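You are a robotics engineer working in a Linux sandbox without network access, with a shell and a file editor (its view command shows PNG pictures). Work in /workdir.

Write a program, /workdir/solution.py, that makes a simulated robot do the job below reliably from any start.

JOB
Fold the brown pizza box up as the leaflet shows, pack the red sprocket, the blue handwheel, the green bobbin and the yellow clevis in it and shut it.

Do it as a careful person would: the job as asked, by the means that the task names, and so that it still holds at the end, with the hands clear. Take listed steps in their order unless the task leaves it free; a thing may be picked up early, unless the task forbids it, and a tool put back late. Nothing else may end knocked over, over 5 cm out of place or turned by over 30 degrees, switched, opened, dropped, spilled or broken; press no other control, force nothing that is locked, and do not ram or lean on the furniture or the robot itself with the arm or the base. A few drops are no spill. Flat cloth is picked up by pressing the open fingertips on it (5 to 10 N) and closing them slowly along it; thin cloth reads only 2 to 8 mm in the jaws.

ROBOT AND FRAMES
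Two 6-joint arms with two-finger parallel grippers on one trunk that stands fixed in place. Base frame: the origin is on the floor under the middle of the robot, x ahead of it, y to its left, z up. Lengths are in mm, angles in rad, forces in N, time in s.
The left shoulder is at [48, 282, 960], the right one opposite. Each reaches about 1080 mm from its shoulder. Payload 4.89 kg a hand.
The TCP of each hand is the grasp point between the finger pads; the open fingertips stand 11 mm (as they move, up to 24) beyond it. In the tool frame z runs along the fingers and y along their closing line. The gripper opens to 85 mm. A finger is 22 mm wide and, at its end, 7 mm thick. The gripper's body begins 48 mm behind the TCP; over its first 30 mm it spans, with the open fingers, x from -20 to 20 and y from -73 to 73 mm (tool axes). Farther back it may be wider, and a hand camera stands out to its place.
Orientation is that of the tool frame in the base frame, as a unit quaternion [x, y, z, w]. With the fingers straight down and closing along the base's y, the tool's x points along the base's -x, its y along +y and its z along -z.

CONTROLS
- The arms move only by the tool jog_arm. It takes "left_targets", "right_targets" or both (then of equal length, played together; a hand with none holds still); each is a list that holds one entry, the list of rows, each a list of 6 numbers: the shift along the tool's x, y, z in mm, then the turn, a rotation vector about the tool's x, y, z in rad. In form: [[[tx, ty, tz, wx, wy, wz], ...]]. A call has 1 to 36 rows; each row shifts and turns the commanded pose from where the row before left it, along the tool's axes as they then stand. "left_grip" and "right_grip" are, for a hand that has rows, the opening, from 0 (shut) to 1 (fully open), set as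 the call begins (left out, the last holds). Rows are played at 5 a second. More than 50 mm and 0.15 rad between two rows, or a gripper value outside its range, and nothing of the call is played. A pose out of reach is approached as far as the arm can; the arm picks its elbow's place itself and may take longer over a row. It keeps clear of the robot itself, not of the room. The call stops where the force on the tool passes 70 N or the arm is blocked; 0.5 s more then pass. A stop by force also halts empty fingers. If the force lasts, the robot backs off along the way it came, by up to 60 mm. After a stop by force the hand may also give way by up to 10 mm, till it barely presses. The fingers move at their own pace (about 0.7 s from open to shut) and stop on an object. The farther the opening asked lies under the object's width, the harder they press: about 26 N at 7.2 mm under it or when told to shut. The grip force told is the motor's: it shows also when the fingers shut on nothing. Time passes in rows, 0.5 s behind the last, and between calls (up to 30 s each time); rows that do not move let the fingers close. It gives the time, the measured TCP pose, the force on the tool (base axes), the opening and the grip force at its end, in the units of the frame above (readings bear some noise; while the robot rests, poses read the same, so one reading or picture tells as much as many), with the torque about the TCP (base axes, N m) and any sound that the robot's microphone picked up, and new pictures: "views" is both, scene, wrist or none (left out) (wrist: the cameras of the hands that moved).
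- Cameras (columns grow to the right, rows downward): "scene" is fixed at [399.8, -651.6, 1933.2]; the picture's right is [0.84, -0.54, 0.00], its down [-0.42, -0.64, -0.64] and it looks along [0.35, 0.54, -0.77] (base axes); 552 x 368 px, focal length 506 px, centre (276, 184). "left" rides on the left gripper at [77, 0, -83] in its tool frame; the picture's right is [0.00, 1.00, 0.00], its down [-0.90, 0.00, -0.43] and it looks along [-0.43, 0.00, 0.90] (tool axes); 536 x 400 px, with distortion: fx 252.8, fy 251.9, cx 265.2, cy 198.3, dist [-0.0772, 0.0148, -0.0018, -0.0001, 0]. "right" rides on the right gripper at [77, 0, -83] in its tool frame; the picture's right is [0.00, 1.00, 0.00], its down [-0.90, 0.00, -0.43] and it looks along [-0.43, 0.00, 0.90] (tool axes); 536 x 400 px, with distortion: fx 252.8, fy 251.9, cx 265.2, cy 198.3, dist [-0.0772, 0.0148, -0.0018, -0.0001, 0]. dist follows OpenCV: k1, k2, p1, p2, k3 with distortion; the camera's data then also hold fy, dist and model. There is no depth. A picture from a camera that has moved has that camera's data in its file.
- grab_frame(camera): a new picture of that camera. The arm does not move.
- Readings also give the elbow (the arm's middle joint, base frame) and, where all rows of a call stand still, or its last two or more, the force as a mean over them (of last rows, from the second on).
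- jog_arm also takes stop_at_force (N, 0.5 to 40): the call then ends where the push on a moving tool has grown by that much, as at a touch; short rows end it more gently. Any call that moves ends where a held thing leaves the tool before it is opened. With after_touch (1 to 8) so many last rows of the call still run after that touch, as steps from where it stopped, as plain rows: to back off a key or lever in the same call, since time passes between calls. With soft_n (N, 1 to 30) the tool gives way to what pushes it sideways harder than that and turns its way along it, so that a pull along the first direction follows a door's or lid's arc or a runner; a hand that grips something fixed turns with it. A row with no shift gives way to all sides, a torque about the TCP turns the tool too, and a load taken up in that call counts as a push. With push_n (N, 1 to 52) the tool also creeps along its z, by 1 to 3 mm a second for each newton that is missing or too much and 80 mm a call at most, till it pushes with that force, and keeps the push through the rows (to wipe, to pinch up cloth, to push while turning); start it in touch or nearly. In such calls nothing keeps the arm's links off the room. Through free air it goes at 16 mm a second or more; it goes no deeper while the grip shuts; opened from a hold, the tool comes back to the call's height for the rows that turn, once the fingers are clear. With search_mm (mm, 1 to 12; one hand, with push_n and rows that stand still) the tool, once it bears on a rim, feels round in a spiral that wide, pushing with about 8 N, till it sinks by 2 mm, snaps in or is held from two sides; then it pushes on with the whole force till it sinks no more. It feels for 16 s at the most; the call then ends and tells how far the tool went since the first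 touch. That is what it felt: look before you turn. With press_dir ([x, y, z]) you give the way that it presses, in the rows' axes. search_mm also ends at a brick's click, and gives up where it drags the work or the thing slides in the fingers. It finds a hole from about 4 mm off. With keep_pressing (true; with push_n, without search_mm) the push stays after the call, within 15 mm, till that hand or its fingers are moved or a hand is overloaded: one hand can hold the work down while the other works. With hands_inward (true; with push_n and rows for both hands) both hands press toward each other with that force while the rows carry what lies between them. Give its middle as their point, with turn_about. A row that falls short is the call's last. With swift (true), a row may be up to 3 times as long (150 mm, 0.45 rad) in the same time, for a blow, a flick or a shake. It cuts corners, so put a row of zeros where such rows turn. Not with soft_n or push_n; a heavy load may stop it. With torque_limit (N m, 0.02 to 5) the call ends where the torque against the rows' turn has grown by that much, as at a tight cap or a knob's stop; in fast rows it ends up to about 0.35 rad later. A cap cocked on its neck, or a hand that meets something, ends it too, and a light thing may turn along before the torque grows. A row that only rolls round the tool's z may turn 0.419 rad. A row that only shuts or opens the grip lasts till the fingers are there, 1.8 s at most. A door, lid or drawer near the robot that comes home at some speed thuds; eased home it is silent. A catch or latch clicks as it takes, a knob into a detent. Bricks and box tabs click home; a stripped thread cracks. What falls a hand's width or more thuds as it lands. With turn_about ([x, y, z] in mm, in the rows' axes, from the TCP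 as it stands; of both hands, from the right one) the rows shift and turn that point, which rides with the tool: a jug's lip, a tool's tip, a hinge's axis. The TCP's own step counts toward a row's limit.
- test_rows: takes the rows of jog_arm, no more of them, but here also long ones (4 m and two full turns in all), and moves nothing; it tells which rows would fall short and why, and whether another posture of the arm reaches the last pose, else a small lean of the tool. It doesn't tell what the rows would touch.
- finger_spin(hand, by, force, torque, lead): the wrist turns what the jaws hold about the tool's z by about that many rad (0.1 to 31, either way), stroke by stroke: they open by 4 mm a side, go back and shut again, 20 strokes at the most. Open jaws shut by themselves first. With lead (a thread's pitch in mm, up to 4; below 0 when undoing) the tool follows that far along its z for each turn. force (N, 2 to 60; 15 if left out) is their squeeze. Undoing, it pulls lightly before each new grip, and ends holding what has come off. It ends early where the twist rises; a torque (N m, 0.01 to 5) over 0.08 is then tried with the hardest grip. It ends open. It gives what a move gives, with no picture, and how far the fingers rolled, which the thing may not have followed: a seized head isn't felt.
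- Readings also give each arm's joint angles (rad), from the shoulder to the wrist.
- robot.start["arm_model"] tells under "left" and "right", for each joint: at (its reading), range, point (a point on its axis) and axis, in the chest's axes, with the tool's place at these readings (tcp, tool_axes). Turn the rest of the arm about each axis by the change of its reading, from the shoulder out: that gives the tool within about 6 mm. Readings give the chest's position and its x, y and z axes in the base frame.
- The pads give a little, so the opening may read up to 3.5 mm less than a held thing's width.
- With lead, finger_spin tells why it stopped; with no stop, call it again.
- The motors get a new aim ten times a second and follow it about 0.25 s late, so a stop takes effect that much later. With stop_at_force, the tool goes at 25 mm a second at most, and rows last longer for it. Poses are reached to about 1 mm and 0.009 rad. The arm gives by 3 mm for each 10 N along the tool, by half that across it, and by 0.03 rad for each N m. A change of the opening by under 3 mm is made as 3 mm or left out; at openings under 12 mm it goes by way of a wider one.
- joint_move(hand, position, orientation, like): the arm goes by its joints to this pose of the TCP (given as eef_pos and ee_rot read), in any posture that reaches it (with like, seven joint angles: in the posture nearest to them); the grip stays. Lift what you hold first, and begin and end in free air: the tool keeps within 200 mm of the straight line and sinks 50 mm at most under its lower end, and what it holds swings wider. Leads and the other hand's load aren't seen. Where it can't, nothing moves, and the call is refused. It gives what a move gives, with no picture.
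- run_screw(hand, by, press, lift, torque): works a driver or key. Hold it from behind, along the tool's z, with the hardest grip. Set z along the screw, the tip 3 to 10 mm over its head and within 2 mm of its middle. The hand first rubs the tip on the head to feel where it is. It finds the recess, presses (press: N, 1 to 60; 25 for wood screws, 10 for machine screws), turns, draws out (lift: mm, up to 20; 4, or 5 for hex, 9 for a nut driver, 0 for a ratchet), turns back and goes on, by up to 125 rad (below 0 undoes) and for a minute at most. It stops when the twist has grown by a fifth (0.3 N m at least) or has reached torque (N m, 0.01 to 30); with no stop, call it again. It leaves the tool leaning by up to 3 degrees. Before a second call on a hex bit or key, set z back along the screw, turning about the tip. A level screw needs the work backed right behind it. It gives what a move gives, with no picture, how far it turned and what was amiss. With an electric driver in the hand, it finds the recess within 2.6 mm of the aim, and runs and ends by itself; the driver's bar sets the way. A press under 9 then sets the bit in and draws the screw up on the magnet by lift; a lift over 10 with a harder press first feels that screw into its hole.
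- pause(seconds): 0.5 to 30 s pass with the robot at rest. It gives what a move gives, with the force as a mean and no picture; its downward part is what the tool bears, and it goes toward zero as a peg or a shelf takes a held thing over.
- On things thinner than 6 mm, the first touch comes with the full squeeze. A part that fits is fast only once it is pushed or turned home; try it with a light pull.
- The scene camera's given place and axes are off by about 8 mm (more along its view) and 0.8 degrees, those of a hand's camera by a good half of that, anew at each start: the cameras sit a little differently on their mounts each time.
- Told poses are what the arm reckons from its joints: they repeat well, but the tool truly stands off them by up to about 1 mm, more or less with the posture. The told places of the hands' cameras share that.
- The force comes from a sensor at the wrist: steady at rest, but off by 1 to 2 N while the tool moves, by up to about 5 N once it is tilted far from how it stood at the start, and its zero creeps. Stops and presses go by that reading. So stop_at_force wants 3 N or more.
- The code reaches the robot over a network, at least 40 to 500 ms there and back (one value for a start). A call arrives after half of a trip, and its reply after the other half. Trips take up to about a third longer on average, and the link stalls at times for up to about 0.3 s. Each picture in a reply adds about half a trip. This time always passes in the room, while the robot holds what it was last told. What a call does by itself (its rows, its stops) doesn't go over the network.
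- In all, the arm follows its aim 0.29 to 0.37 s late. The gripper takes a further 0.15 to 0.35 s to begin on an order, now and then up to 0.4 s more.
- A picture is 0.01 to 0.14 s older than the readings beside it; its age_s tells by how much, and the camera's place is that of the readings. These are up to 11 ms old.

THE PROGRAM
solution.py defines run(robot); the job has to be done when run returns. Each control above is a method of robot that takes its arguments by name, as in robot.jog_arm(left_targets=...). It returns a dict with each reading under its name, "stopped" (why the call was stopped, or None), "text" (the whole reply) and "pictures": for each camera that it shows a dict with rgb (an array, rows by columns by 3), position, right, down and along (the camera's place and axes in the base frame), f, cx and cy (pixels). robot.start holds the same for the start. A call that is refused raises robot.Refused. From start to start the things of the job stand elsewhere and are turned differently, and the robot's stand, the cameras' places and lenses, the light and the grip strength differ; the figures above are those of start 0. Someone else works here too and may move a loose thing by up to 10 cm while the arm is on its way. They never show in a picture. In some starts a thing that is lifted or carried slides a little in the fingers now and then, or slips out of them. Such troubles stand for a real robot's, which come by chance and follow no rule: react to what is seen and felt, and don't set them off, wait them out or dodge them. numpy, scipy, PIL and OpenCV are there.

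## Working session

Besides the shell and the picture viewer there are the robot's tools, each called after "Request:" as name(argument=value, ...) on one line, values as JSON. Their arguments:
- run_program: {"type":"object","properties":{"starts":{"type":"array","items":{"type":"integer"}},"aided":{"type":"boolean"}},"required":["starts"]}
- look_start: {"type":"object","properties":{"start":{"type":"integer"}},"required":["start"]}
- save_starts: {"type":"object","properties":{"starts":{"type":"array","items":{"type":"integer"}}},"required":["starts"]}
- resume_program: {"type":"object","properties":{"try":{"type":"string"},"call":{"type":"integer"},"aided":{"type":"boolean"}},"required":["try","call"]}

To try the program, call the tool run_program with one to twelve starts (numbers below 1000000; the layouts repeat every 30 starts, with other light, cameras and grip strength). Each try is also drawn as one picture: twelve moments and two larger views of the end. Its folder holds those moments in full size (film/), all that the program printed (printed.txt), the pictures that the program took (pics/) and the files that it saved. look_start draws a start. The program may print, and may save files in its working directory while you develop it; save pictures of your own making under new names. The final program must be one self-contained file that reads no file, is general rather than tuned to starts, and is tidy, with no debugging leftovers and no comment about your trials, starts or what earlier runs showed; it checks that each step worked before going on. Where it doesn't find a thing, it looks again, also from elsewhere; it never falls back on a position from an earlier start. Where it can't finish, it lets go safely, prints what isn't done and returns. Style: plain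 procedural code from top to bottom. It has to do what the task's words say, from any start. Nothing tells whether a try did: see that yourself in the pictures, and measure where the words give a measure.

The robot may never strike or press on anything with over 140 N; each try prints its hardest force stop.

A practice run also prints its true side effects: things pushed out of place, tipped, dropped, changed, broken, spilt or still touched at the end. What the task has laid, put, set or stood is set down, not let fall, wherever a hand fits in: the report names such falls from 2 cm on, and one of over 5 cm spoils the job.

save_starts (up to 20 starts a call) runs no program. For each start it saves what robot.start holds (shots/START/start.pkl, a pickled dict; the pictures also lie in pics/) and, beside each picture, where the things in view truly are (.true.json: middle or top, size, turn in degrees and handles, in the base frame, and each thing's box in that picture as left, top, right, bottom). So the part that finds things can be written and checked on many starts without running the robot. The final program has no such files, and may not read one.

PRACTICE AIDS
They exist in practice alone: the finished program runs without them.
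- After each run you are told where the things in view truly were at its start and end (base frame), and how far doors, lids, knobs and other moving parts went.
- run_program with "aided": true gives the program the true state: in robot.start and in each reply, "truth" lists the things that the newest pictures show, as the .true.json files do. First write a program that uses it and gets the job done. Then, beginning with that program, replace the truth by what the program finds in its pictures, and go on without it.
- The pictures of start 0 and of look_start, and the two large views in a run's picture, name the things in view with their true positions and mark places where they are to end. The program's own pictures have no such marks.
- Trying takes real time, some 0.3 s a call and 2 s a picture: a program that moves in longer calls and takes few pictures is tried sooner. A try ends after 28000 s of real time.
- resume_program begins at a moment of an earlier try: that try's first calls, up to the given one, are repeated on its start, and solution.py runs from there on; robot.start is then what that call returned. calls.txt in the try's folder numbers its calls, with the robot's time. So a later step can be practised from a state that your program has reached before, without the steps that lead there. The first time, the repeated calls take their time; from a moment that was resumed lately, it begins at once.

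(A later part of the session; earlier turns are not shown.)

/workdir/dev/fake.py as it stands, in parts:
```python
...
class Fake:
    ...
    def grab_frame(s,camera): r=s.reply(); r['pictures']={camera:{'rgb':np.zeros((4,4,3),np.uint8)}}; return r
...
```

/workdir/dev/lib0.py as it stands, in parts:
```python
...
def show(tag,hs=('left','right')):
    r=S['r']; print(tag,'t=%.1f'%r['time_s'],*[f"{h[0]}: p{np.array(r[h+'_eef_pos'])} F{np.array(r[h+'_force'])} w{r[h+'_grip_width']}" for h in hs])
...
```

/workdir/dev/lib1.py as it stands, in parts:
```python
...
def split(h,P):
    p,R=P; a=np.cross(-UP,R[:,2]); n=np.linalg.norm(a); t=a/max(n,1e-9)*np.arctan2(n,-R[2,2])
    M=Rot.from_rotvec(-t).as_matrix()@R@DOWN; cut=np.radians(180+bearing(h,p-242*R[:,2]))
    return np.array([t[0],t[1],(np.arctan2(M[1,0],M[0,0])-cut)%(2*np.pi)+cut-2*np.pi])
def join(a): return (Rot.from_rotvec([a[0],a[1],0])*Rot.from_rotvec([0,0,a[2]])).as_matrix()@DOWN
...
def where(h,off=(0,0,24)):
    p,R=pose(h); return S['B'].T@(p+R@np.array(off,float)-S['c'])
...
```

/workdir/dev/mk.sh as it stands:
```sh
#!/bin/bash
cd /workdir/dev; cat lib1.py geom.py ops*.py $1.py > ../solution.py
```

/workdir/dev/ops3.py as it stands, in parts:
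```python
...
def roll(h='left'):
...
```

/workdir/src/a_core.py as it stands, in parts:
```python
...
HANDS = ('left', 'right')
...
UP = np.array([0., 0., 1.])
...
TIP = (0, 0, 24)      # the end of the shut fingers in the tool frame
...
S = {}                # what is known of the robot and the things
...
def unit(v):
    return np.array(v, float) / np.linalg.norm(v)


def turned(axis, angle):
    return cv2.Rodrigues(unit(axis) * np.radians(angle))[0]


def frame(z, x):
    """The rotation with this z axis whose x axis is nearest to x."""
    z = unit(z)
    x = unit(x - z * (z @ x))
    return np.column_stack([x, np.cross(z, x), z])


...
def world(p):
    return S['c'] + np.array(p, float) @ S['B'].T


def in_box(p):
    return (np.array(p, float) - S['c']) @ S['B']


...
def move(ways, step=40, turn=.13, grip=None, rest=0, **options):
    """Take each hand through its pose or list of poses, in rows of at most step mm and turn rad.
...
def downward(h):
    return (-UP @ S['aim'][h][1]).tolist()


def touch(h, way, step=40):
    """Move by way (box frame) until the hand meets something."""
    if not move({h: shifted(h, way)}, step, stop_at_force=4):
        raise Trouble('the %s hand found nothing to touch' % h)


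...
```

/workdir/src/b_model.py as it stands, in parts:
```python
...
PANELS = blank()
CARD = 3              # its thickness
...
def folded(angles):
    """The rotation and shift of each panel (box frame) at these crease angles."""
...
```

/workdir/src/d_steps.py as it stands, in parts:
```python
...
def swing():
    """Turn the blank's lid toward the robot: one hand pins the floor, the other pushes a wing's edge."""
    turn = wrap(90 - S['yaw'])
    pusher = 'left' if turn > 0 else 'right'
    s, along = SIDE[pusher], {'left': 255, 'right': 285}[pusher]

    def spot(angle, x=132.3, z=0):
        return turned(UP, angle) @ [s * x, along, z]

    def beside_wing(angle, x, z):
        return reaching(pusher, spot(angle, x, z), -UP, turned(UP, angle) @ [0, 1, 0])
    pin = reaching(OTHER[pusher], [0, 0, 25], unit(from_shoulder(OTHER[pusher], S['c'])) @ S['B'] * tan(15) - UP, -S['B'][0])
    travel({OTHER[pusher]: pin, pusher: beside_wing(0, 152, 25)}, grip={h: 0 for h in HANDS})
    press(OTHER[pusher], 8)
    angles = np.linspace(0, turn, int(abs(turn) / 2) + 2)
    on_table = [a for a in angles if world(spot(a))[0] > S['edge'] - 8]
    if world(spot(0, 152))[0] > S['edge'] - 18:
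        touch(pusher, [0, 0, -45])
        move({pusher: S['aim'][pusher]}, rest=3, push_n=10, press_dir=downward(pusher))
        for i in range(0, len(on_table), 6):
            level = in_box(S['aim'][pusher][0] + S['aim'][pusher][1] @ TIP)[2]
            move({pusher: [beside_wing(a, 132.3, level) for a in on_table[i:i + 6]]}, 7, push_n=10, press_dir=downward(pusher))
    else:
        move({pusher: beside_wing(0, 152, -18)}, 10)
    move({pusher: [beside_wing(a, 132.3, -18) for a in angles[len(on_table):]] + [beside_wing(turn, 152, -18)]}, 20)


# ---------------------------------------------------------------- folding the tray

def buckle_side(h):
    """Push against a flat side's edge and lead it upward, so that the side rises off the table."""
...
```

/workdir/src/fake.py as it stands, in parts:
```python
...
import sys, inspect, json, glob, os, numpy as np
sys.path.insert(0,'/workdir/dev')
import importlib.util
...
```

```bash
cd /workdir/src && python3 - <<'P'
import sys; sys.path.insert(0,'/workdir/dev'); from sub import sub
s=open('d_steps.py').read()
a=s.index("    angles = np.linspace(0, turn, int(abs(turn) / 2)"); b=s.index("\n\n# ---------------------------------------------------------------- folding the tray")
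s=s[:a]+'''    angles, level, x = np.linspace(0, turn, int(abs(turn) / 2) + 2), 25, 152
    if world(spot(0, 152))[0] > S['edge'] - 18:
        touch(pusher, [0, 0, -45])
        move({pusher: S['aim'][pusher]}, rest=3, push_n=10, press_dir=downward(pusher))
        while len(angles) > 1 and world(spot(angles[0], 142))[0] > S['edge'] - 20:
            level = in_box(S['aim'][pusher][0] + S['aim'][pusher][1] @ TIP)[2]
            n = min(len(angles) - 1, int(np.clip((world(spot(angles[0], 142))[0] - S['edge'] + 30) / 11, 1, 6)))
            move({pusher: [beside_wing(a, 132.3, level) for a in angles[:n + 1]]}, 7, push_n=10, press_dir=downward(pusher))
            angles, x = angles[n:], 142
    move({pusher: [beside_wing(angles[0], x, -20)] + [beside_wing(a, 132.3, -20) for a in angles] + [beside_wing(turn, 152, -20)]}, 15)
'''+s[b:]
s=s.replace("angles, level, x = np.linspace(0, turn, int(abs(turn) / 2) + 2), 25, 152","angles, x = np.linspace(0, turn, int(abs(turn) / 2) + 2), 152")
open('d_steps.py','w').write(s)
P
cat > c_vision.py <<'P'


# ---------------------------------------------------------------- pictures

def prepare(camera, picture):
    """A view: the camera's data, the colours with the cast taken out, how brown each pixel is and where the hand is not."""
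    rgb = np.float32(picture['rgb'])
    for limit in (.3, .15):
        grey = rgb[(np.ptp(rgb, axis=2) < limit * rgb.max(2)) & (rgb.min(2) > 60) & (rgb.max(2) < 250)]
        white = np.median(grey / grey[:, 1:2], axis=0) if len(grey) > 1000 else np.ones(3, np.float32)
        rgb /= white
    view = {'camera': camera, 'position': np.array(picture['position']), 'dist': np.array(picture.get('dist', np.zeros(5))),
            'axes': np.array([picture['right'], picture['down'], picture['along']]), 'rgb': cv2.GaussianBlur(rgb, (0, 0), .8),
            'f': np.array([picture['f'], picture.get('fy', picture['f'])]), 'centre': np.array([picture['cx'], picture['cy']])}
    r, g, b = view['rgb'].transpose(2, 0, 1)
    view['brown'], view['free'] = r - b, np.ones(r.shape, np.uint8)
    if camera in HANDS:
        half = [(.13, .06), (.17, .24), (.39, .28), (1.2, .85)]
        cv2.fillPoly(view['free'], [np.int32(np.array(half + [(-x, y) for x, y in half[::-1]]) * view['f'] + view['centre'])], 0)
    chroma = (r - b) / (r + b + 20)
    view['card'] = np.clip((np.minimum(chroma, .75 - chroma) - .13) / .06, -1, 1) * view['free']
    return view


def take_view(camera):
    return prepare(camera, S['robot'].grab_frame(camera=camera)['pictures'][camera])


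def camera_pose(view, state):
    """The camera's place and axes, set right by what is known of its mount."""
    error = np.array([state.get((view['camera'], i), 0.) for i in range(6)])
    return view['position'] + error[:3] @ view['axes'], cv2.Rodrigues(np.radians(error[3:]))[0] @ view['axes']


def project(view, state, points):
    position, axes = camera_pose(view, state)
    x, y, z = ((points - position) @ axes.T).T
    x, y = np.clip(np.array([x, y]) / np.maximum(z, 20), -1.5, 1.5)
    (k1, k2, p1, p2, k3), r = view['dist'], x * x + y * y
    gain = 1 + r * (k1 + r * (k2 + r * k3)) + 2 * p1 * y + 2 * p2 * x
    return np.column_stack([x * gain + p2 * r, y * gain + p1 * r]) * view['f'] + view['centre'] - .5


def on_level(view, pixels, z):
    """The points at the height z that these pixels show."""
    position, axes = camera_pose(view, S['mount'])
    flat = cv2.undistortPoints(((pixels + .5 - view['centre']) / view['f'])[:, None], np.eye(3), view['dist'])[:, 0]
    rays = np.c_[flat, np.ones(len(flat))] @ axes
    return position + rays * (z - position[2]) / np.minimum(rays[:, 2:], -.05)


def sample(image, pixels):
    return cv2.remap(image, np.float32(pixels), None, cv2.INTER_LINEAR)


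# ---------------------------------------------------------------- finding the box
# A state of the box is a dict of x, y, yaw and the crease angles; it also carries the errors of the cameras' mounts.

def rim(outline, spacing):
    """Points along a panel's outline on both faces, the corners first, each with a second point 1 mm further on."""
    corners = np.array(outline, float)
    points = []
    for a, b in zip(corners, np.roll(corners, -1, axis=0)):
        n = int(np.linalg.norm(b - a) / spacing) + 1
        points += [[[*(a + (b - a) * u + unit(b - a) * on), z] for on in (0, 1)] for u in np.arange(n) / n for z in (0, CARD)]
    return np.array(points)


COARSE_RIMS = {name: rim(panel[3], 50)[:, 0] for name, panel in PANELS.items()}
FINE_RIMS = {name: rim(panel[3], 6) for name, panel in PANELS.items()}


def placed(state, rims):
    """The rims' points in the base frame."""
    B, c = turned(UP, state['yaw']), [state['x'], state['y'], S['table']]
    return np.concatenate([rims[name] @ (B @ R).T + (B @ t + c) for name, (R, t) in folded(state).items()])


def silhouette(view, state, points, scale=1):
    pixels = np.int32(((project(view, state, points) + .5) * scale - .5) * 16)
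    mask = np.zeros(np.multiply(view['free'].shape, scale), np.uint8)
    for panel in np.split(pixels, np.cumsum([len(r) for r in COARSE_RIMS.values()])[:-1]):
        cv2.fillConvexPoly(mask, cv2.convexHull(panel), 1, shift=4)
    return mask


def cover(views, state):
    """The card pixels less the other pixels that the box covers in this state."""
    points, total = placed(state, COARSE_RIMS), 0
    for view in views:
        mask = silhouette(view, state, points)
        total += cv2.mean(view['card'], mask)[0] * cv2.countNonZero(mask)
    return total


def slide_to_fit(views, state, steps):
    """Shift and turn the box, by ever smaller steps, as long as it covers more card."""
    best = cover(views, state)
    for step in steps:
        before = None
        while before != best:
            before = best
            for name, change in [(name, s * step * size) for name, size in (('x', 1), ('y', 1), ('yaw', .3)) for s in (1, -1)]:
                other = {**state, name: state[name] + change}
                score = cover(views, other)
                if score > best + 1:
                    best, state = score, other
    return state


def bend_to_fit(views, state, names):
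    """Try each named crease through its whole range; it stays as it is unless another angle is clearly better."""
    for name in names:
        options = [{**state, name: a} for a in [state[name], *range(-10, 126, 5)]]
        state = max(options, key=lambda other: cover(views, other) - 25 * (other is not options[0]) - abs(other[name] - state[name]))
    return state


def match_outline(view, state, reach):
    """For the rim points on the silhouette: their index, pixel, outward normal and how far out the card's edge is seen."""
    points = placed(state, FINE_RIMS)
    pixels = project(view, state, points[:, 0])
    along = project(view, state, points[:, 1]) - pixels
    normals = along[:, ::-1] * [1, -1] / (np.linalg.norm(along, axis=1, keepdims=True) + 1e-9)
    mask = silhouette(view, state, placed(state, COARSE_RIMS), 4)

    def across(image, offsets, scale=1):
        return sample(image, (pixels[:, None] + normals[:, None] * np.array(offsets)[:, None] + .5) * scale - .5)
    normals *= 1 - 2 * np.float32(across(mask, [1], 4))
    usable = across(view['free'], [-reach - 2, reach + 2]).all(1) & (across(mask, [-2, .6, 2, 4], 4) == [1, 0, 0, 0]).all(1)
    offsets = np.arange(-reach, reach + .1, .125)
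    fall = across(view['brown'], offsets - 1) - across(view['brown'], offsets + 1)
    fall *= across(view['card'], offsets + 3) < .5
    peak = np.where(fall > .75 * fall.max(1, keepdims=True), fall, 0) * (np.abs(offsets - offsets[fall.argmax(1), None]) < 2)
    out = np.where(fall.max(1) > 6, (peak ** 2) @ offsets / ((peak ** 2).sum(1) + 1e-9), 99)
    return np.flatnonzero(usable), pixels[usable], normals[usable], out[usable]


def fit_outline(views, state, spread):
    """Refine the values named in spread, which tells how well each is known already, on the edges in the views.

    Returns the state and the share of its outline that is then seen where it should be.
    """
    names, sigma, first = list(spread), np.array(list(spread.values())), np.array([state[name] for name in spread])
    for reach in (9, 7, 5, 4, 3, 3):
        matches = [match_outline(view, state, reach) for view in views]

        def outward(other):
            points = placed(other, FINE_RIMS)[:, 0]
            return np.concatenate([((project(view, other, points[index]) - pixels) * normals).sum(1)
                                   for view, (index, pixels, normals, _) in zip(views, matches)])
        out = np.concatenate([match[3] for match in matches])
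        J = np.column_stack([outward({**state, name: state[name] + .1}) / .1 for name in names])
        weight = np.maximum(0, 1 - (out / (reach * .9)) ** 2) ** 2
        now = np.array([state[name] for name in names])
        now += np.linalg.solve(J.T * weight @ J + np.diag(sigma ** -2.), J.T * weight @ out + (first - now) / sigma ** 2)
        state = {**state, **dict(zip(names, now))}
    return state, np.mean(np.abs(out) < 1.5) if len(out) > 50 else 0
P
cat > /workdir/dev/vt.py <<'P'
"""vision test helpers"""
import pickle,glob,sys,time,numpy as np,cv2
np.set_printoptions(precision=1,suppress=True,linewidth=200)
G={}; exec(''.join(open(f).read() for f in sorted(glob.glob('/workdir/src/[a-g]_*.py'))),G); globals().update(G); S.update(table=740.,mount={})
def load(run): return [pickle.load(open(f,'rb')) for f in sorted(glob.glob(f'/workdir/runs/{run}/look*.pkl'))]
def views_of(d): return [prepare(p['name'],p) for p in d['pics']]
def true_state(d):
    T=d['truth']; b=T['brown pizza box']; yaw=b['yaw']
    c=[(np.array(t['pivot'][:2]),np.array(t['axis'][:2])) for n,t in T.items() if n in d['seen'] and n in('back wall','front wall','left side','right side')]
    st={**{n:0. for n in PANELS if n!='floor'},**d['fold'],'x':b['centre'][0],'y':b['centre'][1],'yaw':yaw}
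    return st
def draw(view,state,file=None,sc=2):
    im=cv2.resize(np.uint8(np.clip(view['rgb'],0,255))[:,:,::-1],None,fx=sc,fy=sc,interpolation=cv2.INTER_CUBIC)
    idx,px,n,out=match_outline(view,state,4)
    for p,o in zip(px,out): cv2.circle(im,tuple(np.int32((p+.5)*sc*8)),8,(0,255,0) if abs(o)<.6 else (0,0,255) if o>50 else (255,0,0) if o>0 else (255,0,255),-1,cv2.LINE_AA,3)
    if file: cv2.imwrite(file,im)
    return im
MOUNT={(h,i):5 if i<3 else .5 for h in HANDS for i in range(6)}
def calib(L):
    k=[i for i,d in enumerate(L) if d['tag']=='calib']; V=[v for i in [k[0]-1]+k for v in views_of(L[i])]; t=true_state(L[k[0]-1])
    st={**t,**{m:0. for m in MOUNT}}
    for _ in range(2): st,q=fit_outline(V,{**st},{'x':30,'y':30,'yaw':10,'back':3,'lid':5,**MOUNT})
    return V,t,st,q,k[-1]
RUNS=['035_start1','035_start11','035_start5','036_start4']
P
cd /workdir/dev; python3 - <<'P'
from vt import *
acc=0;cnt=0; sc=2.5
for r in RUNS:
    L=load(r); t0=time.time(); V,t,st,q,_=calib(L)
    print(r,'%.1fs'%(time.time()-t0),'q %.2f'%q,{k:round(st[k]-t[k],1) for k in ('x','y','yaw','back','lid')},np.array([st[m] for m in MOUNT]))
    Y,X=np.meshgrid(np.arange(-215,385,1/sc),np.arange(-155,155,1/sc)); P=np.stack([X,Y,0*X+3],-1).reshape(-1,3)
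    F=folded(st)
    for n,y0 in (('back',96.5),('lid',145.6)):
        m=(Y.ravel()>y0)&((np.abs(X.ravel())<92)|(Y.ravel()>149)); P0=np.stack([X,Y,0*X+3],-1).reshape(-1,3); P[m]=P0[m]@F[n][0].T+F[n][1]
    W=P@turned(UP,st['yaw']).T+[st['x'],st['y'],740]
    for v in V:
        uv=project(v,st,W).reshape(*X.shape,2); w=sample(v['free'],uv)*1.
        acc=acc+sample(v['rgb'],uv)*w[...,None]; cnt=cnt+w
im=np.uint8(np.clip(acc/cnt[...,None]*1.2,0,255))[:,:,::-1].copy(); np.save('/tmp/mean.npy',acc/cnt[...,None])
for n,p in PANELS.items(): cv2.polylines(im,[np.int32([[(y+215)*sc*8,(x+155)*sc*8] for x,y in p[3]])],True,(255,0,0),1,cv2.LINE_AA,3)
cv2.imwrite('/tmp/a.png',im)
P
```

```text
035_start1 2.2s q 0.88 {'x': np.float64(-0.4), 'y': np.float64(-1.0), 'yaw': np.float64(-1.3), 'back': np.float64(3.7), 'lid': np.float64(-4.3)} [ 3.9 -3.1  0.5  0.3  0.3 -1.2  4.3  0.3  1.5 -0.   0.6 -1.1]
035_start11 2.4s q 0.88 {'x': np.float64(-0.8), 'y': np.float64(-1.1), 'yaw': np.float64(-0.5), 'back': np.float64(3.7), 'lid': np.float64(-4.3)} [ 4.9 -1.1 -1.4  0.2 -0.2 -0.   0.4  2.5  3.   0.4 -0.  -0.1]
035_start5 2.3s q 0.88 {'x': np.float64(0.0), 'y': np.float64(-0.7), 'yaw': np.float64(0.1), 'back': np.float64(3.6), 'lid': np.float64(-4.4)} [-0.6 -3.9  6.6  0.5 -0.  -0.1  1.2 -4.8 -9.5  0.   0.1  0.3]
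036_start4 2.3s q 0.88 {'x': np.float64(0.2), 'y': np.float64(-1.4), 'yaw': np.float64(-1.8), 'back': np.float64(4.1), 'lid': np.float64(-4.4)} [ 5.3  2.6  4.9  0.2  0.8 -1.   5.8 -1.3  1.2  0.   0.7 -1.4]
```

View /tmp/a.png

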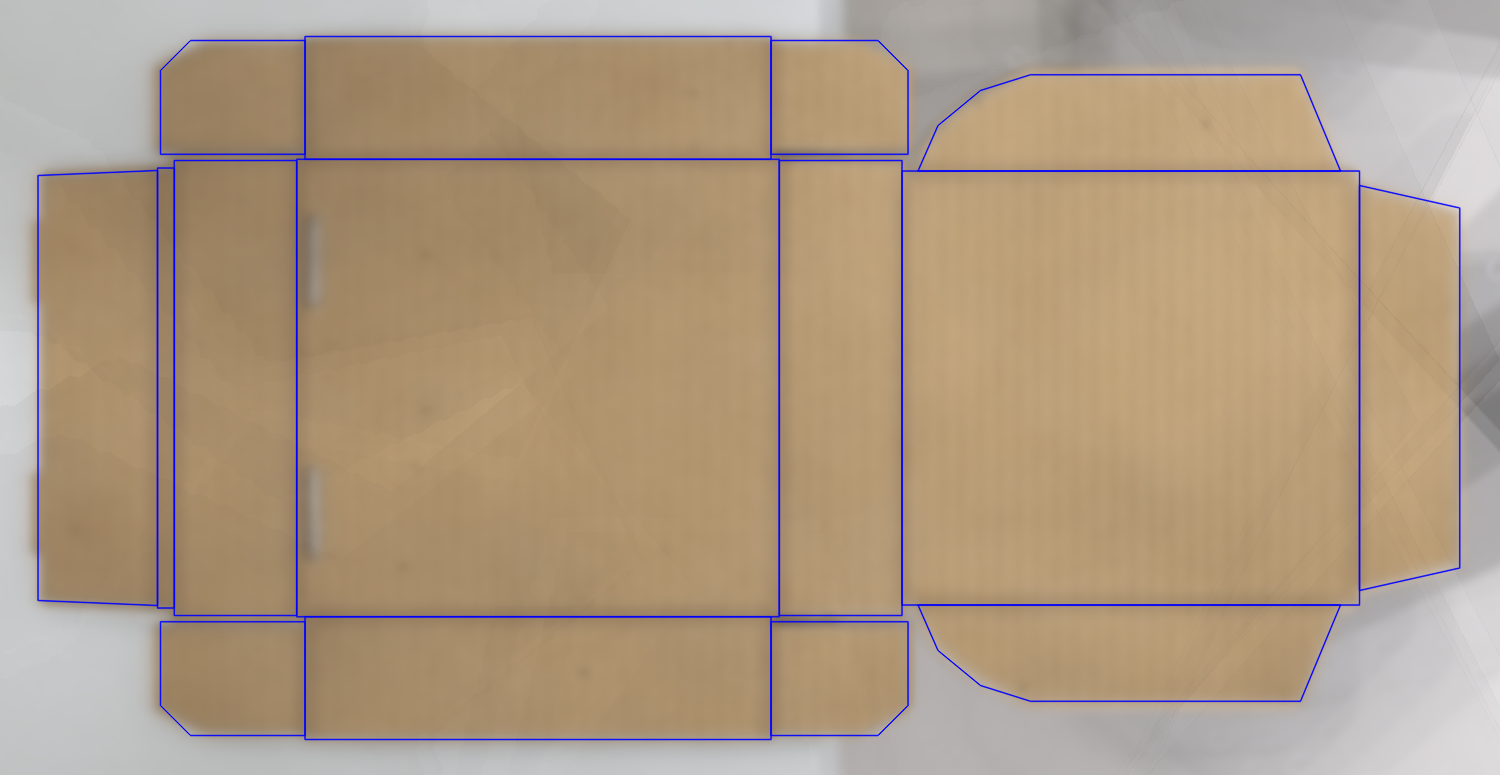

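```bash
cd /workdir; ls; ls src dev; wc -l src/*.py; cat src/mk.sh 2>/dev/null || cat mk.sh
```

```text
dev
pics
runs
shots
solution.py
src
start0
t_list.py
dev:
e1.py
e10.py
e11.py
e12.py
e13.py
e14.py
e15.py
e16.py
e17.py
e18.py
e19.py
e2.py
e20.py
e21.py
e3.py
e4.py
e5.py
e6.py
e7.py
e8.py
e9.py
fake.py
geom.py
lib0.py
lib1.py
mk.sh
mont.py
ops1.py
ops2.py
ops3.py
ops4.py
ops5.py
pr.sh
rect.py
s.py
scan.py
sub.py
survey.py
vt.py

src:
a_core.py
b_model.py
c_vision.py
d_steps.py
e_pack.py
edges.json
f_shut.py
fake.py
g_main.py
mk.sh
y_dev.py
z_truth.py
  275 src/a_core.py
   46 src/b_model.py
  158 src/c_vision.py
  290 src/d_steps.py
  116 src/e_pack.py
   77 src/f_shut.py
   75 src/fake.py
   94 src/g_main.py
   22 src/y_dev.py
   36 src/z_truth.py
 1189 total
#!/bin/bash
cd /workdir/src; cat [a-g]_*.py "$@" > ../solution.py
```

```bash
cd /workdir; cp solution.py /tmp/old_solution.py; cp solution.py dev/old_solution_037.py; cat src/a_core.py src/b_model.py src/c_vision.py
```

```text
"""Fold the pizza box, pack the four parts in it and shut it.

Lengths are in mm, angles in degrees.  The box frame has its origin on the table under the middle of the
box's floor, y toward the lid and z up.  The box is worked on with its lid toward the robot, so that +x is
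the left arm's side.  A pose is a pair (position, rotation matrix) in the robot's base frame.
"""
from collections import namedtuple

import cv2
import numpy as np
from scipy.spatial.transform import Rotation

HANDS = ('left', 'right')
SIDE = {'left': 1, 'right': -1}
OTHER = {'left': 'right', 'right': 'left'}
UP = np.array([0., 0., 1.])
FINGERS_DOWN = np.diag([-1., 1., -1.])
TIP = (0, 0, 24)      # the end of the shut fingers in the tool frame
STRETCH = 785         # the longest comfortable way from shoulder to wrist
S = {}                # what is known of the robot and the things


class Trouble(Exception):
    """A step did not go as it should."""


# ---------------------------------------------------------------- small geometry

def sin(a):
    return np.sin(np.radians(a))


def cos(a):
    return np.cos(np.radians(a))


def tan(a):
    return np.tan(np.radians(a))


def wrap(a):
    return (a + 180) % 360 - 180


def unit(v):
    return np.array(v, float) / np.linalg.norm(v)


def turned(axis, angle):
    return cv2.Rodrigues(unit(axis) * np.radians(angle))[0]


def frame(z, x):
    """The rotation with this z axis whose x axis is nearest to x."""
    z = unit(z)
    x = unit(x - z * (z @ x))
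    return np.column_stack([x, np.cross(z, x), z])


def set_box(x, y, yaw):
    S['c'], S['B'], S['yaw'] = np.array([x, y, S['table']]), turned(UP, yaw), yaw


def world(p):
    return S['c'] + np.array(p, float) @ S['B'].T


def in_box(p):
    return (np.array(p, float) - S['c']) @ S['B']


# ---------------------------------------------------------------- poses of the hands

def tip_length(width):
    """How far the fingertips stand beyond the TCP at this opening."""
    return 24 - 13 * (width / 85) ** 2.7


def from_shoulder(h, p):
    return np.array([p[0] - 60, p[1] - 420 * SIDE[h], 0])


def bearing(h, p):
    """The heading of the arm's plane when its wrist is at p."""
    d = from_shoulder(h, p)
    return np.degrees(np.arctan2(d[1], d[0]) + SIDE[h] * np.arcsin(min(1, 134 / np.linalg.norm(d))))


def wrist_joints(h, pose):
    """Where the wrist's last and middle joints lie."""
    p, R = pose
    last = p - 242 * R[:, 2]
    return last, last + 100 * unit(np.cross(np.cross(UP, from_shoulder(h, last)), R[:, 2]))


def stretch(h, pose):
    """The distance from the shoulder to the wrist."""
    middle = wrist_joints(h, pose)[1]
    return np.hypot(np.linalg.norm(from_shoulder(h, middle)), middle[2] - 960)


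def at(p, z, x, point=TIP):
    """The pose that puts this point of the tool at p, with the tool's axes z and x (all in the box frame)."""
    R = S['B'] @ frame(z, x)
    return world(p) - R @ point, R


def reaching(h, p, z, x, point=TIP):
    """The same, but leaning toward the shoulder as far as the arm's reach demands."""
    away = unit(from_shoulder(h, world(p))) @ S['B']
    for lean in range(0, 56, 2):
        pose = at(p, unit(z) + tan(lean) * away, x, point)
        if stretch(h, pose) < STRETCH:
            break
    return pose


def moved(pose, d):
    return pose[0] + S['B'] @ d, pose[1]


def shifted(h, d):
    return moved(S['aim'][h], d)


def measured(h):
    r = S['reply']
    return np.array(r[h + '_eef_pos'], float), Rotation.from_quat(r[h + '_ee_rot']).as_matrix()


def fingertip(h, point=TIP):
    p, R = measured(h)
    return p + R @ point


def opening(h):
    return S['reply'][h + '_grip_width']


def lean_and_spin(h, pose):
    """A hand's attitude as a lean (two numbers) and a spin, counted so that the last joint stays in its range."""
    p, R = pose
    axis = np.cross(-UP, R[:, 2])
    size = np.linalg.norm(axis)
    lean = axis / max(size, 1e-9) * np.arctan2(size, -R[2, 2])
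    M = Rotation.from_rotvec(-lean).as_matrix() @ R @ FINGERS_DOWN
    limit = np.radians(180 + bearing(h, p - 242 * R[:, 2]))
    return np.array([lean[0], lean[1], (np.arctan2(M[1, 0], M[0, 0]) - limit) % (2 * np.pi) + limit - 2 * np.pi])


def turning(h, a, b):
    """The attitudes between two poses as a function of 0..1, and the size of the turn in rad."""
    direct = Rotation.from_matrix(a[1].T @ b[1]).as_rotvec()
    first = lean_and_spin(h, a)
    change = lean_and_spin(h, b) - first
    if np.linalg.norm(direct) < .7 and abs(change[2]) < 3:
        return lambda u: a[1] @ Rotation.from_rotvec(direct * u).as_matrix(), np.linalg.norm(direct)

    def attitude(u):
        x, y, spin = first + change * u
        return (Rotation.from_rotvec([x, y, 0]) * Rotation.from_rotvec([0, 0, spin])).as_matrix() @ FINGERS_DOWN
    return attitude, np.hypot(change[0], change[1]) + abs(change[2])


# ---------------------------------------------------------------- moving

def note(reply):
    S['reply'] = reply
    S['heard'] += reply.get('heard') or ''
    return reply


def wait(seconds):
    note(S['robot'].pause(seconds=seconds))


def take_stand(hands):
    """Make the hands' aims what they now are, allowing for the give of the arm."""
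    for h in hands:
        p, R = measured(h)
        force = np.array(S['reply'][h + '_force'])
        S['aim'][h] = (p - .3 * force * (np.linalg.norm(force) > 2.5), R)


def move(ways, step=40, turn=.13, grip=None, rest=0, **options):
    """Take each hand through its pose or list of poses, in rows of at most step mm and turn rad.

    grip gives openings in mm, rest a number of still rows at the end.  Returns whether a touch ended the move.
    """
    ways = {h: [S['aim'][h]] + (w if isinstance(w, list) else [w]) for h, w in ways.items()}
    paths = {h: [w[0]] for h, w in ways.items()}
    for i in range(1, max(len(w) for w in ways.values())):
        legs = {h: (w[min(i, len(w)) - 1], w[min(i, len(w) - 1)]) for h, w in ways.items()}
        turns = {h: turning(h, a, b) for h, (a, b) in legs.items()}
        n = int(np.ceil(max(max(np.linalg.norm(b[0] - a[0]) / step, turns[h][1] / turn, 1e-3) for h, (a, b) in legs.items())))
        for h, (a, b) in legs.items():
            paths[h] += [(a[0] + (b[0] - a[0]) * u, turns[h][0](u)) for u in np.arange(1, n + 1) / n]
    for path in paths.values():
        path += [path[-1]] * rest
    done, total = 0, len(path) - 1
    while done < total:
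        call = {h + '_grip': min(1., width / 85) for h, width in (grip or {}).items()}
        for h, path in paths.items():
            poses = [S['aim'][h]] + path[done + 1:done + 37]
            call[h + '_targets'] = [[np.r_[R.T @ (q - p), Rotation.from_matrix(R.T @ Q).as_rotvec()].tolist()
                                     for (p, R), (q, Q) in zip(poses, poses[1:])]]
            S['aim'][h] = poses[-1]
        try:
            reply = note(S['robot'].jog_arm(**call, **options))
        except S['robot'].Refused as refusal:
            take_stand(paths)
            raise Trouble('a move was refused: %s' % refusal)
        stop = reply['stopped'] or next((key for key in reply if 'out of reach' in key), '')
        if stop or 'push_n' in options:
            take_stand(paths)
        if 'as much as was asked' in stop:
            return True
        if 'left the tool' in stop and not S['carrying']:
            done += int(stop.split('row ')[1].split()[0])
            return move({h: path[min(done, total):] for h, path in paths.items()}, 49, .149, grip, **options)
        if stop:
            raise Trouble(stop)
        done += 36
    return False


def raised(h, pose, z):
    """The pose lifted to at least this height, and drawn toward the shoulder if it is then out of reach."""
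    p, R = np.r_[pose[0][:2], max(z, pose[0][2])], pose[1]
    while stretch(h, (p, R)) > max(STRETCH + 15, stretch(h, pose)):
        p = p - 3 * unit(from_shoulder(h, p))
    return p, R


def travel(goals, height=150, grip=None):
    """Go up to this height over the table, across, and down to the goals."""
    ways = {}
    for h, (q, Q) in goals.items():
        p, R = S['aim'][h]
        z = max(S['table'] + height, min(p[2], q[2]))
        ways[h] = [raised(h, (p, R), z), raised(h, (q, Q), z), (q, Q)]
    move(ways, 45, .145, grip)


def set_grip(h, width):
    move({h: S['aim'][h]}, grip={h: width}, rest=3)


def downward(h):
    return (-UP @ S['aim'][h][1]).tolist()


def touch(h, way, step=40):
    """Move by way (box frame) until the hand meets something."""
    if not move({h: shifted(h, way)}, step, stop_at_force=4):
        raise Trouble('the %s hand found nothing to touch' % h)


def press(h, force):
    """Come down on what lies under the fingertips and keep pressing on it."""
    touch(h, [0, 0, -40])
    move({h: S['aim'][h]}, rest=3, push_n=force, keep_pressing=True, press_dir=downward(h))


def hold_down(h, p, out, back, camera=None, force=25):
    """Hold the box down at p with the shut fingers, leaning outward and back to leave room for the other hand."""
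    s = SIDE[h]
    pose = reaching(h, np.add(p, [0, 0, 22]), [-s * tan(out), -tan(back), -1], camera or [s, 0, 0])
    travel({h: pose}, grip={h: 0})
    press(h, force)


def lift(hands, by):
    move({h: shifted(h, [0, 0, by]) for h in hands}, rest=1)
    take_stand(hands)


# ---------------------------------------------------------------- the box

def blank():
    """The panels of the blank: name -> (parent, a point on the crease, the crease's axis, flat outline)."""
    def mirrored(half):
        return half + [(-x, y) for x, y in half[::-1]]
    panels = {
        'floor': (None, None, None, mirrored([(91.5, -96.5), (91.5, 96.5)])),
        'front': ('floor', (0, -96.5), (-1, 0), mirrored([(91, -96.5), (91, -145.5)])),
        'top': ('front', (0, -145.5), (-1, 0), mirrored([(88, -145.5), (88, -152.2)])),
        'inner': ('top', (0, -152.2), (-1, 0), mirrored([(87, -152.2), (85, -200)])),
        'back': ('floor', (0, 96.5), (1, 0), mirrored([(91, 96.5), (91, 145.6)])),
        'lid': ('back', (0, 145.6), (1, 0), mirrored([(86.8, 145.6), (86.8, 328.6)])),
        'flap': ('lid', (0, 328.6), (1, 0), mirrored([(81, 328.6), (72, 368.7)]))}
    for h, s in SIDE.items():
        for name, parent, (x, y), axis, outline in (
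                ('side', 'floor', (91.5, 0), (0, -s), [(91.5, -93.2), (140.6, -93.2), (140.6, 93.2), (91.5, 93.2)]),
                ('front ear', h + ' side', (0, -93.2), (-1, 0), [(93.5, -93.2), (93.5, -151), (127, -151), (139, -139), (139, -93.2)]),
                ('back ear', h + ' side', (0, 93.2), (1, 0), [(93.5, 93.2), (93.5, 148), (127, 148), (139, 136), (139, 93.2)]),
                ('wing', 'lid', (86.8, 0), (0, -s), [(86.8, 152), (105, 160), (119, 177), (125.3, 197), (125.3, 305), (86.8, 321)])):
            panels[h + ' ' + name] = (parent, (s * x, y), axis, [(s * u, v) for u, v in outline])
    return panels


PANELS = blank()
CARD = 3              # its thickness
OVERHANG = 112        # the table's edge lies this far behind the middle of the floor while the tray is folded


def folded(angles):
    """The rotation and shift of each panel (box frame) at these crease angles."""
    placed = {'floor': (np.eye(3), np.zeros(3))}
    for name, (parent, point, axis, _) in PANELS.items():
        if parent:
            R, t = placed[parent]
            Q, hinge = turned([*axis, 0], angles.get(name, 0)), np.array([*point, CARD / 2])
            placed[name] = (R @ Q, R @ (hinge - Q @ hinge) + t)
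    return placed


def distance_from_blank(p, centre, yaw):
    """How far a point of the table lies from the flat blank at this place."""
    q = tuple((np.r_[np.subtract(p[:2], centre[:2]), 0] @ turned(UP, yaw))[:2])
    return -max(cv2.pointPolygonTest(np.float32(panel[3]), q, True) for panel in PANELS.values())


# ---------------------------------------------------------------- pictures

def prepare(camera, picture):
    """A view: the camera's data, the colours with the cast taken out, how brown each pixel is and where the hand is not."""
    rgb = np.float32(picture['rgb'])
    for limit in (.3, .15):
        grey = rgb[(np.ptp(rgb, axis=2) < limit * rgb.max(2)) & (rgb.min(2) > 60) & (rgb.max(2) < 250)]
        white = np.median(grey / grey[:, 1:2], axis=0) if len(grey) > 1000 else np.ones(3, np.float32)
        rgb /= white
    view = {'camera': camera, 'position': np.array(picture['position']), 'dist': np.array(picture.get('dist', np.zeros(5))),
            'axes': np.array([picture['right'], picture['down'], picture['along']]), 'rgb': cv2.GaussianBlur(rgb, (0, 0), .8),
            'f': np.array([picture['f'], picture.get('fy', picture['f'])]), 'centre': np.array([picture['cx'], picture['cy']])}
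    r, g, b = view['rgb'].transpose(2, 0, 1)
    view['brown'], view['free'] = r - b, np.ones(r.shape, np.uint8)
    if camera in HANDS:
        half = [(.13, .06), (.17, .24), (.39, .28), (1.2, .85)]
        cv2.fillPoly(view['free'], [np.int32(np.array(half + [(-x, y) for x, y in half[::-1]]) * view['f'] + view['centre'])], 0)
    chroma = (r - b) / (r + b + 20)
    view['card'] = np.clip((np.minimum(chroma, .75 - chroma) - .13) / .06, -1, 1) * view['free']
    return view


def take_view(camera):
    return prepare(camera, S['robot'].grab_frame(camera=camera)['pictures'][camera])


def camera_pose(view, state):
    """The camera's place and axes, set right by what is known of its mount."""
    error = np.array([state.get((view['camera'], i), 0.) for i in range(6)])
    return view['position'] + error[:3] @ view['axes'], cv2.Rodrigues(np.radians(error[3:]))[0] @ view['axes']


def project(view, state, points):
    position, axes = camera_pose(view, state)
    x, y, z = ((points - position) @ axes.T).T
    x, y = np.clip(np.array([x, y]) / np.maximum(z, 20), -1.5, 1.5)
    (k1, k2, p1, p2, k3), r = view['dist'], x * x + y * y
    gain = 1 + r * (k1 + r * (k2 + r * k3)) + 2 * p1 * y + 2 * p2 * x
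    return np.column_stack([x * gain + p2 * r, y * gain + p1 * r]) * view['f'] + view['centre'] - .5


def on_level(view, pixels, z):
    """The points at the height z that these pixels show."""
    position, axes = camera_pose(view, S['mount'])
    flat = cv2.undistortPoints(((pixels + .5 - view['centre']) / view['f'])[:, None], np.eye(3), view['dist'])[:, 0]
    rays = np.c_[flat, np.ones(len(flat))] @ axes
    return position + rays * (z - position[2]) / np.minimum(rays[:, 2:], -.05)


def sample(image, pixels):
    return cv2.remap(image, np.float32(pixels), None, cv2.INTER_LINEAR)


# ---------------------------------------------------------------- finding the box
# A state of the box is a dict of x, y, yaw and the crease angles; it also carries the errors of the cameras' mounts.

def rim(outline, spacing):
    """Points along a panel's outline on both faces, the corners first, each with a second point 1 mm further on."""
    corners = np.array(outline, float)
    points = []
    for a, b in zip(corners, np.roll(corners, -1, axis=0)):
        n = int(np.linalg.norm(b - a) / spacing) + 1
        points += [[[*(a + (b - a) * u + unit(b - a) * on), z] for on in (0, 1)] for u in np.arange(n) / n for z in (0, CARD)]
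    return np.array(points)


COARSE_RIMS = {name: rim(panel[3], 50)[:, 0] for name, panel in PANELS.items()}
FINE_RIMS = {name: rim(panel[3], 6) for name, panel in PANELS.items()}


def placed(state, rims):
    """The rims' points in the base frame."""
    B, c = turned(UP, state['yaw']), [state['x'], state['y'], S['table']]
    return np.concatenate([rims[name] @ (B @ R).T + (B @ t + c) for name, (R, t) in folded(state).items()])


def silhouette(view, state, points, scale=1):
    pixels = np.int32(((project(view, state, points) + .5) * scale - .5) * 16)
    mask = np.zeros(np.multiply(view['free'].shape, scale), np.uint8)
    for panel in np.split(pixels, np.cumsum([len(r) for r in COARSE_RIMS.values()])[:-1]):
        cv2.fillConvexPoly(mask, cv2.convexHull(panel), 1, shift=4)
    return mask


def cover(views, state):
    """The card pixels less the other pixels that the box covers in this state."""
    points, total = placed(state, COARSE_RIMS), 0
    for view in views:
        mask = silhouette(view, state, points)
        total += cv2.mean(view['card'], mask)[0] * cv2.countNonZero(mask)
    return total


def slide_to_fit(views, state, steps):
    """Shift and turn the box, by ever smaller steps, as long as it covers more card."""
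    best = cover(views, state)
    for step in steps:
        before = None
        while before != best:
            before = best
            for name, change in [(name, s * step * size) for name, size in (('x', 1), ('y', 1), ('yaw', .3)) for s in (1, -1)]:
                other = {**state, name: state[name] + change}
                score = cover(views, other)
                if score > best + 1:
                    best, state = score, other
    return state


def bend_to_fit(views, state, names):
    """Try each named crease through its whole range; it stays as it is unless another angle is clearly better."""
    for name in names:
        options = [{**state, name: a} for a in [state[name], *range(-10, 126, 5)]]
        state = max(options, key=lambda other: cover(views, other) - 25 * (other is not options[0]) - abs(other[name] - state[name]))
    return state


def match_outline(view, state, reach):
    """For the rim points on the silhouette: their index, pixel, outward normal and how far out the card's edge is seen."""
    points = placed(state, FINE_RIMS)
    pixels = project(view, state, points[:, 0])
    along = project(view, state, points[:, 1]) - pixels
    normals = along[:, ::-1] * [1, -1] / (np.linalg.norm(along, axis=1, keepdims=True) + 1e-9)
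    mask = silhouette(view, state, placed(state, COARSE_RIMS), 4)

    def across(image, offsets, scale=1):
        return sample(image, (pixels[:, None] + normals[:, None] * np.array(offsets)[:, None] + .5) * scale - .5)
    normals *= 1 - 2 * np.float32(across(mask, [1], 4))
    usable = across(view['free'], [-reach - 2, reach + 2]).all(1) & (across(mask, [-2, .6, 2, 4], 4) == [1, 0, 0, 0]).all(1)
    offsets = np.arange(-reach, reach + .1, .125)
    fall = across(view['brown'], offsets - 1) - across(view['brown'], offsets + 1)
    fall *= across(view['card'], offsets + 3) < .5
    peak = np.where(fall > .75 * fall.max(1, keepdims=True), fall, 0) * (np.abs(offsets - offsets[fall.argmax(1), None]) < 2)
    out = np.where(fall.max(1) > 6, (peak ** 2) @ offsets / ((peak ** 2).sum(1) + 1e-9), 99)
    return np.flatnonzero(usable), pixels[usable], normals[usable], out[usable]


def fit_outline(views, state, spread):
    """Refine the values named in spread, which tells how well each is known already, on the edges in the views.

    Returns the state and the share of its outline that is then seen where it should be.
    """
    names, sigma, first = list(spread), np.array(list(spread.values())), np.array([state[name] for name in spread])
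    for reach in (9, 7, 5, 4, 3, 3):
        matches = [match_outline(view, state, reach) for view in views]

        def outward(other):
            points = placed(other, FINE_RIMS)[:, 0]
            return np.concatenate([((project(view, other, points[index]) - pixels) * normals).sum(1)
                                   for view, (index, pixels, normals, _) in zip(views, matches)])
        out = np.concatenate([match[3] for match in matches])
        J = np.column_stack([outward({**state, name: state[name] + .1}) / .1 for name in names])
        weight = np.maximum(0, 1 - (out / (reach * .9)) ** 2) ** 2
        now = np.array([state[name] for name in names])
        now += np.linalg.solve(J.T * weight @ J + np.diag(sigma ** -2.), J.T * weight @ out + (first - now) / sigma ** 2)
        state = {**state, **dict(zip(names, now))}
    return state, np.mean(np.abs(out) < 1.5) if len(out) > 50 else 0
```

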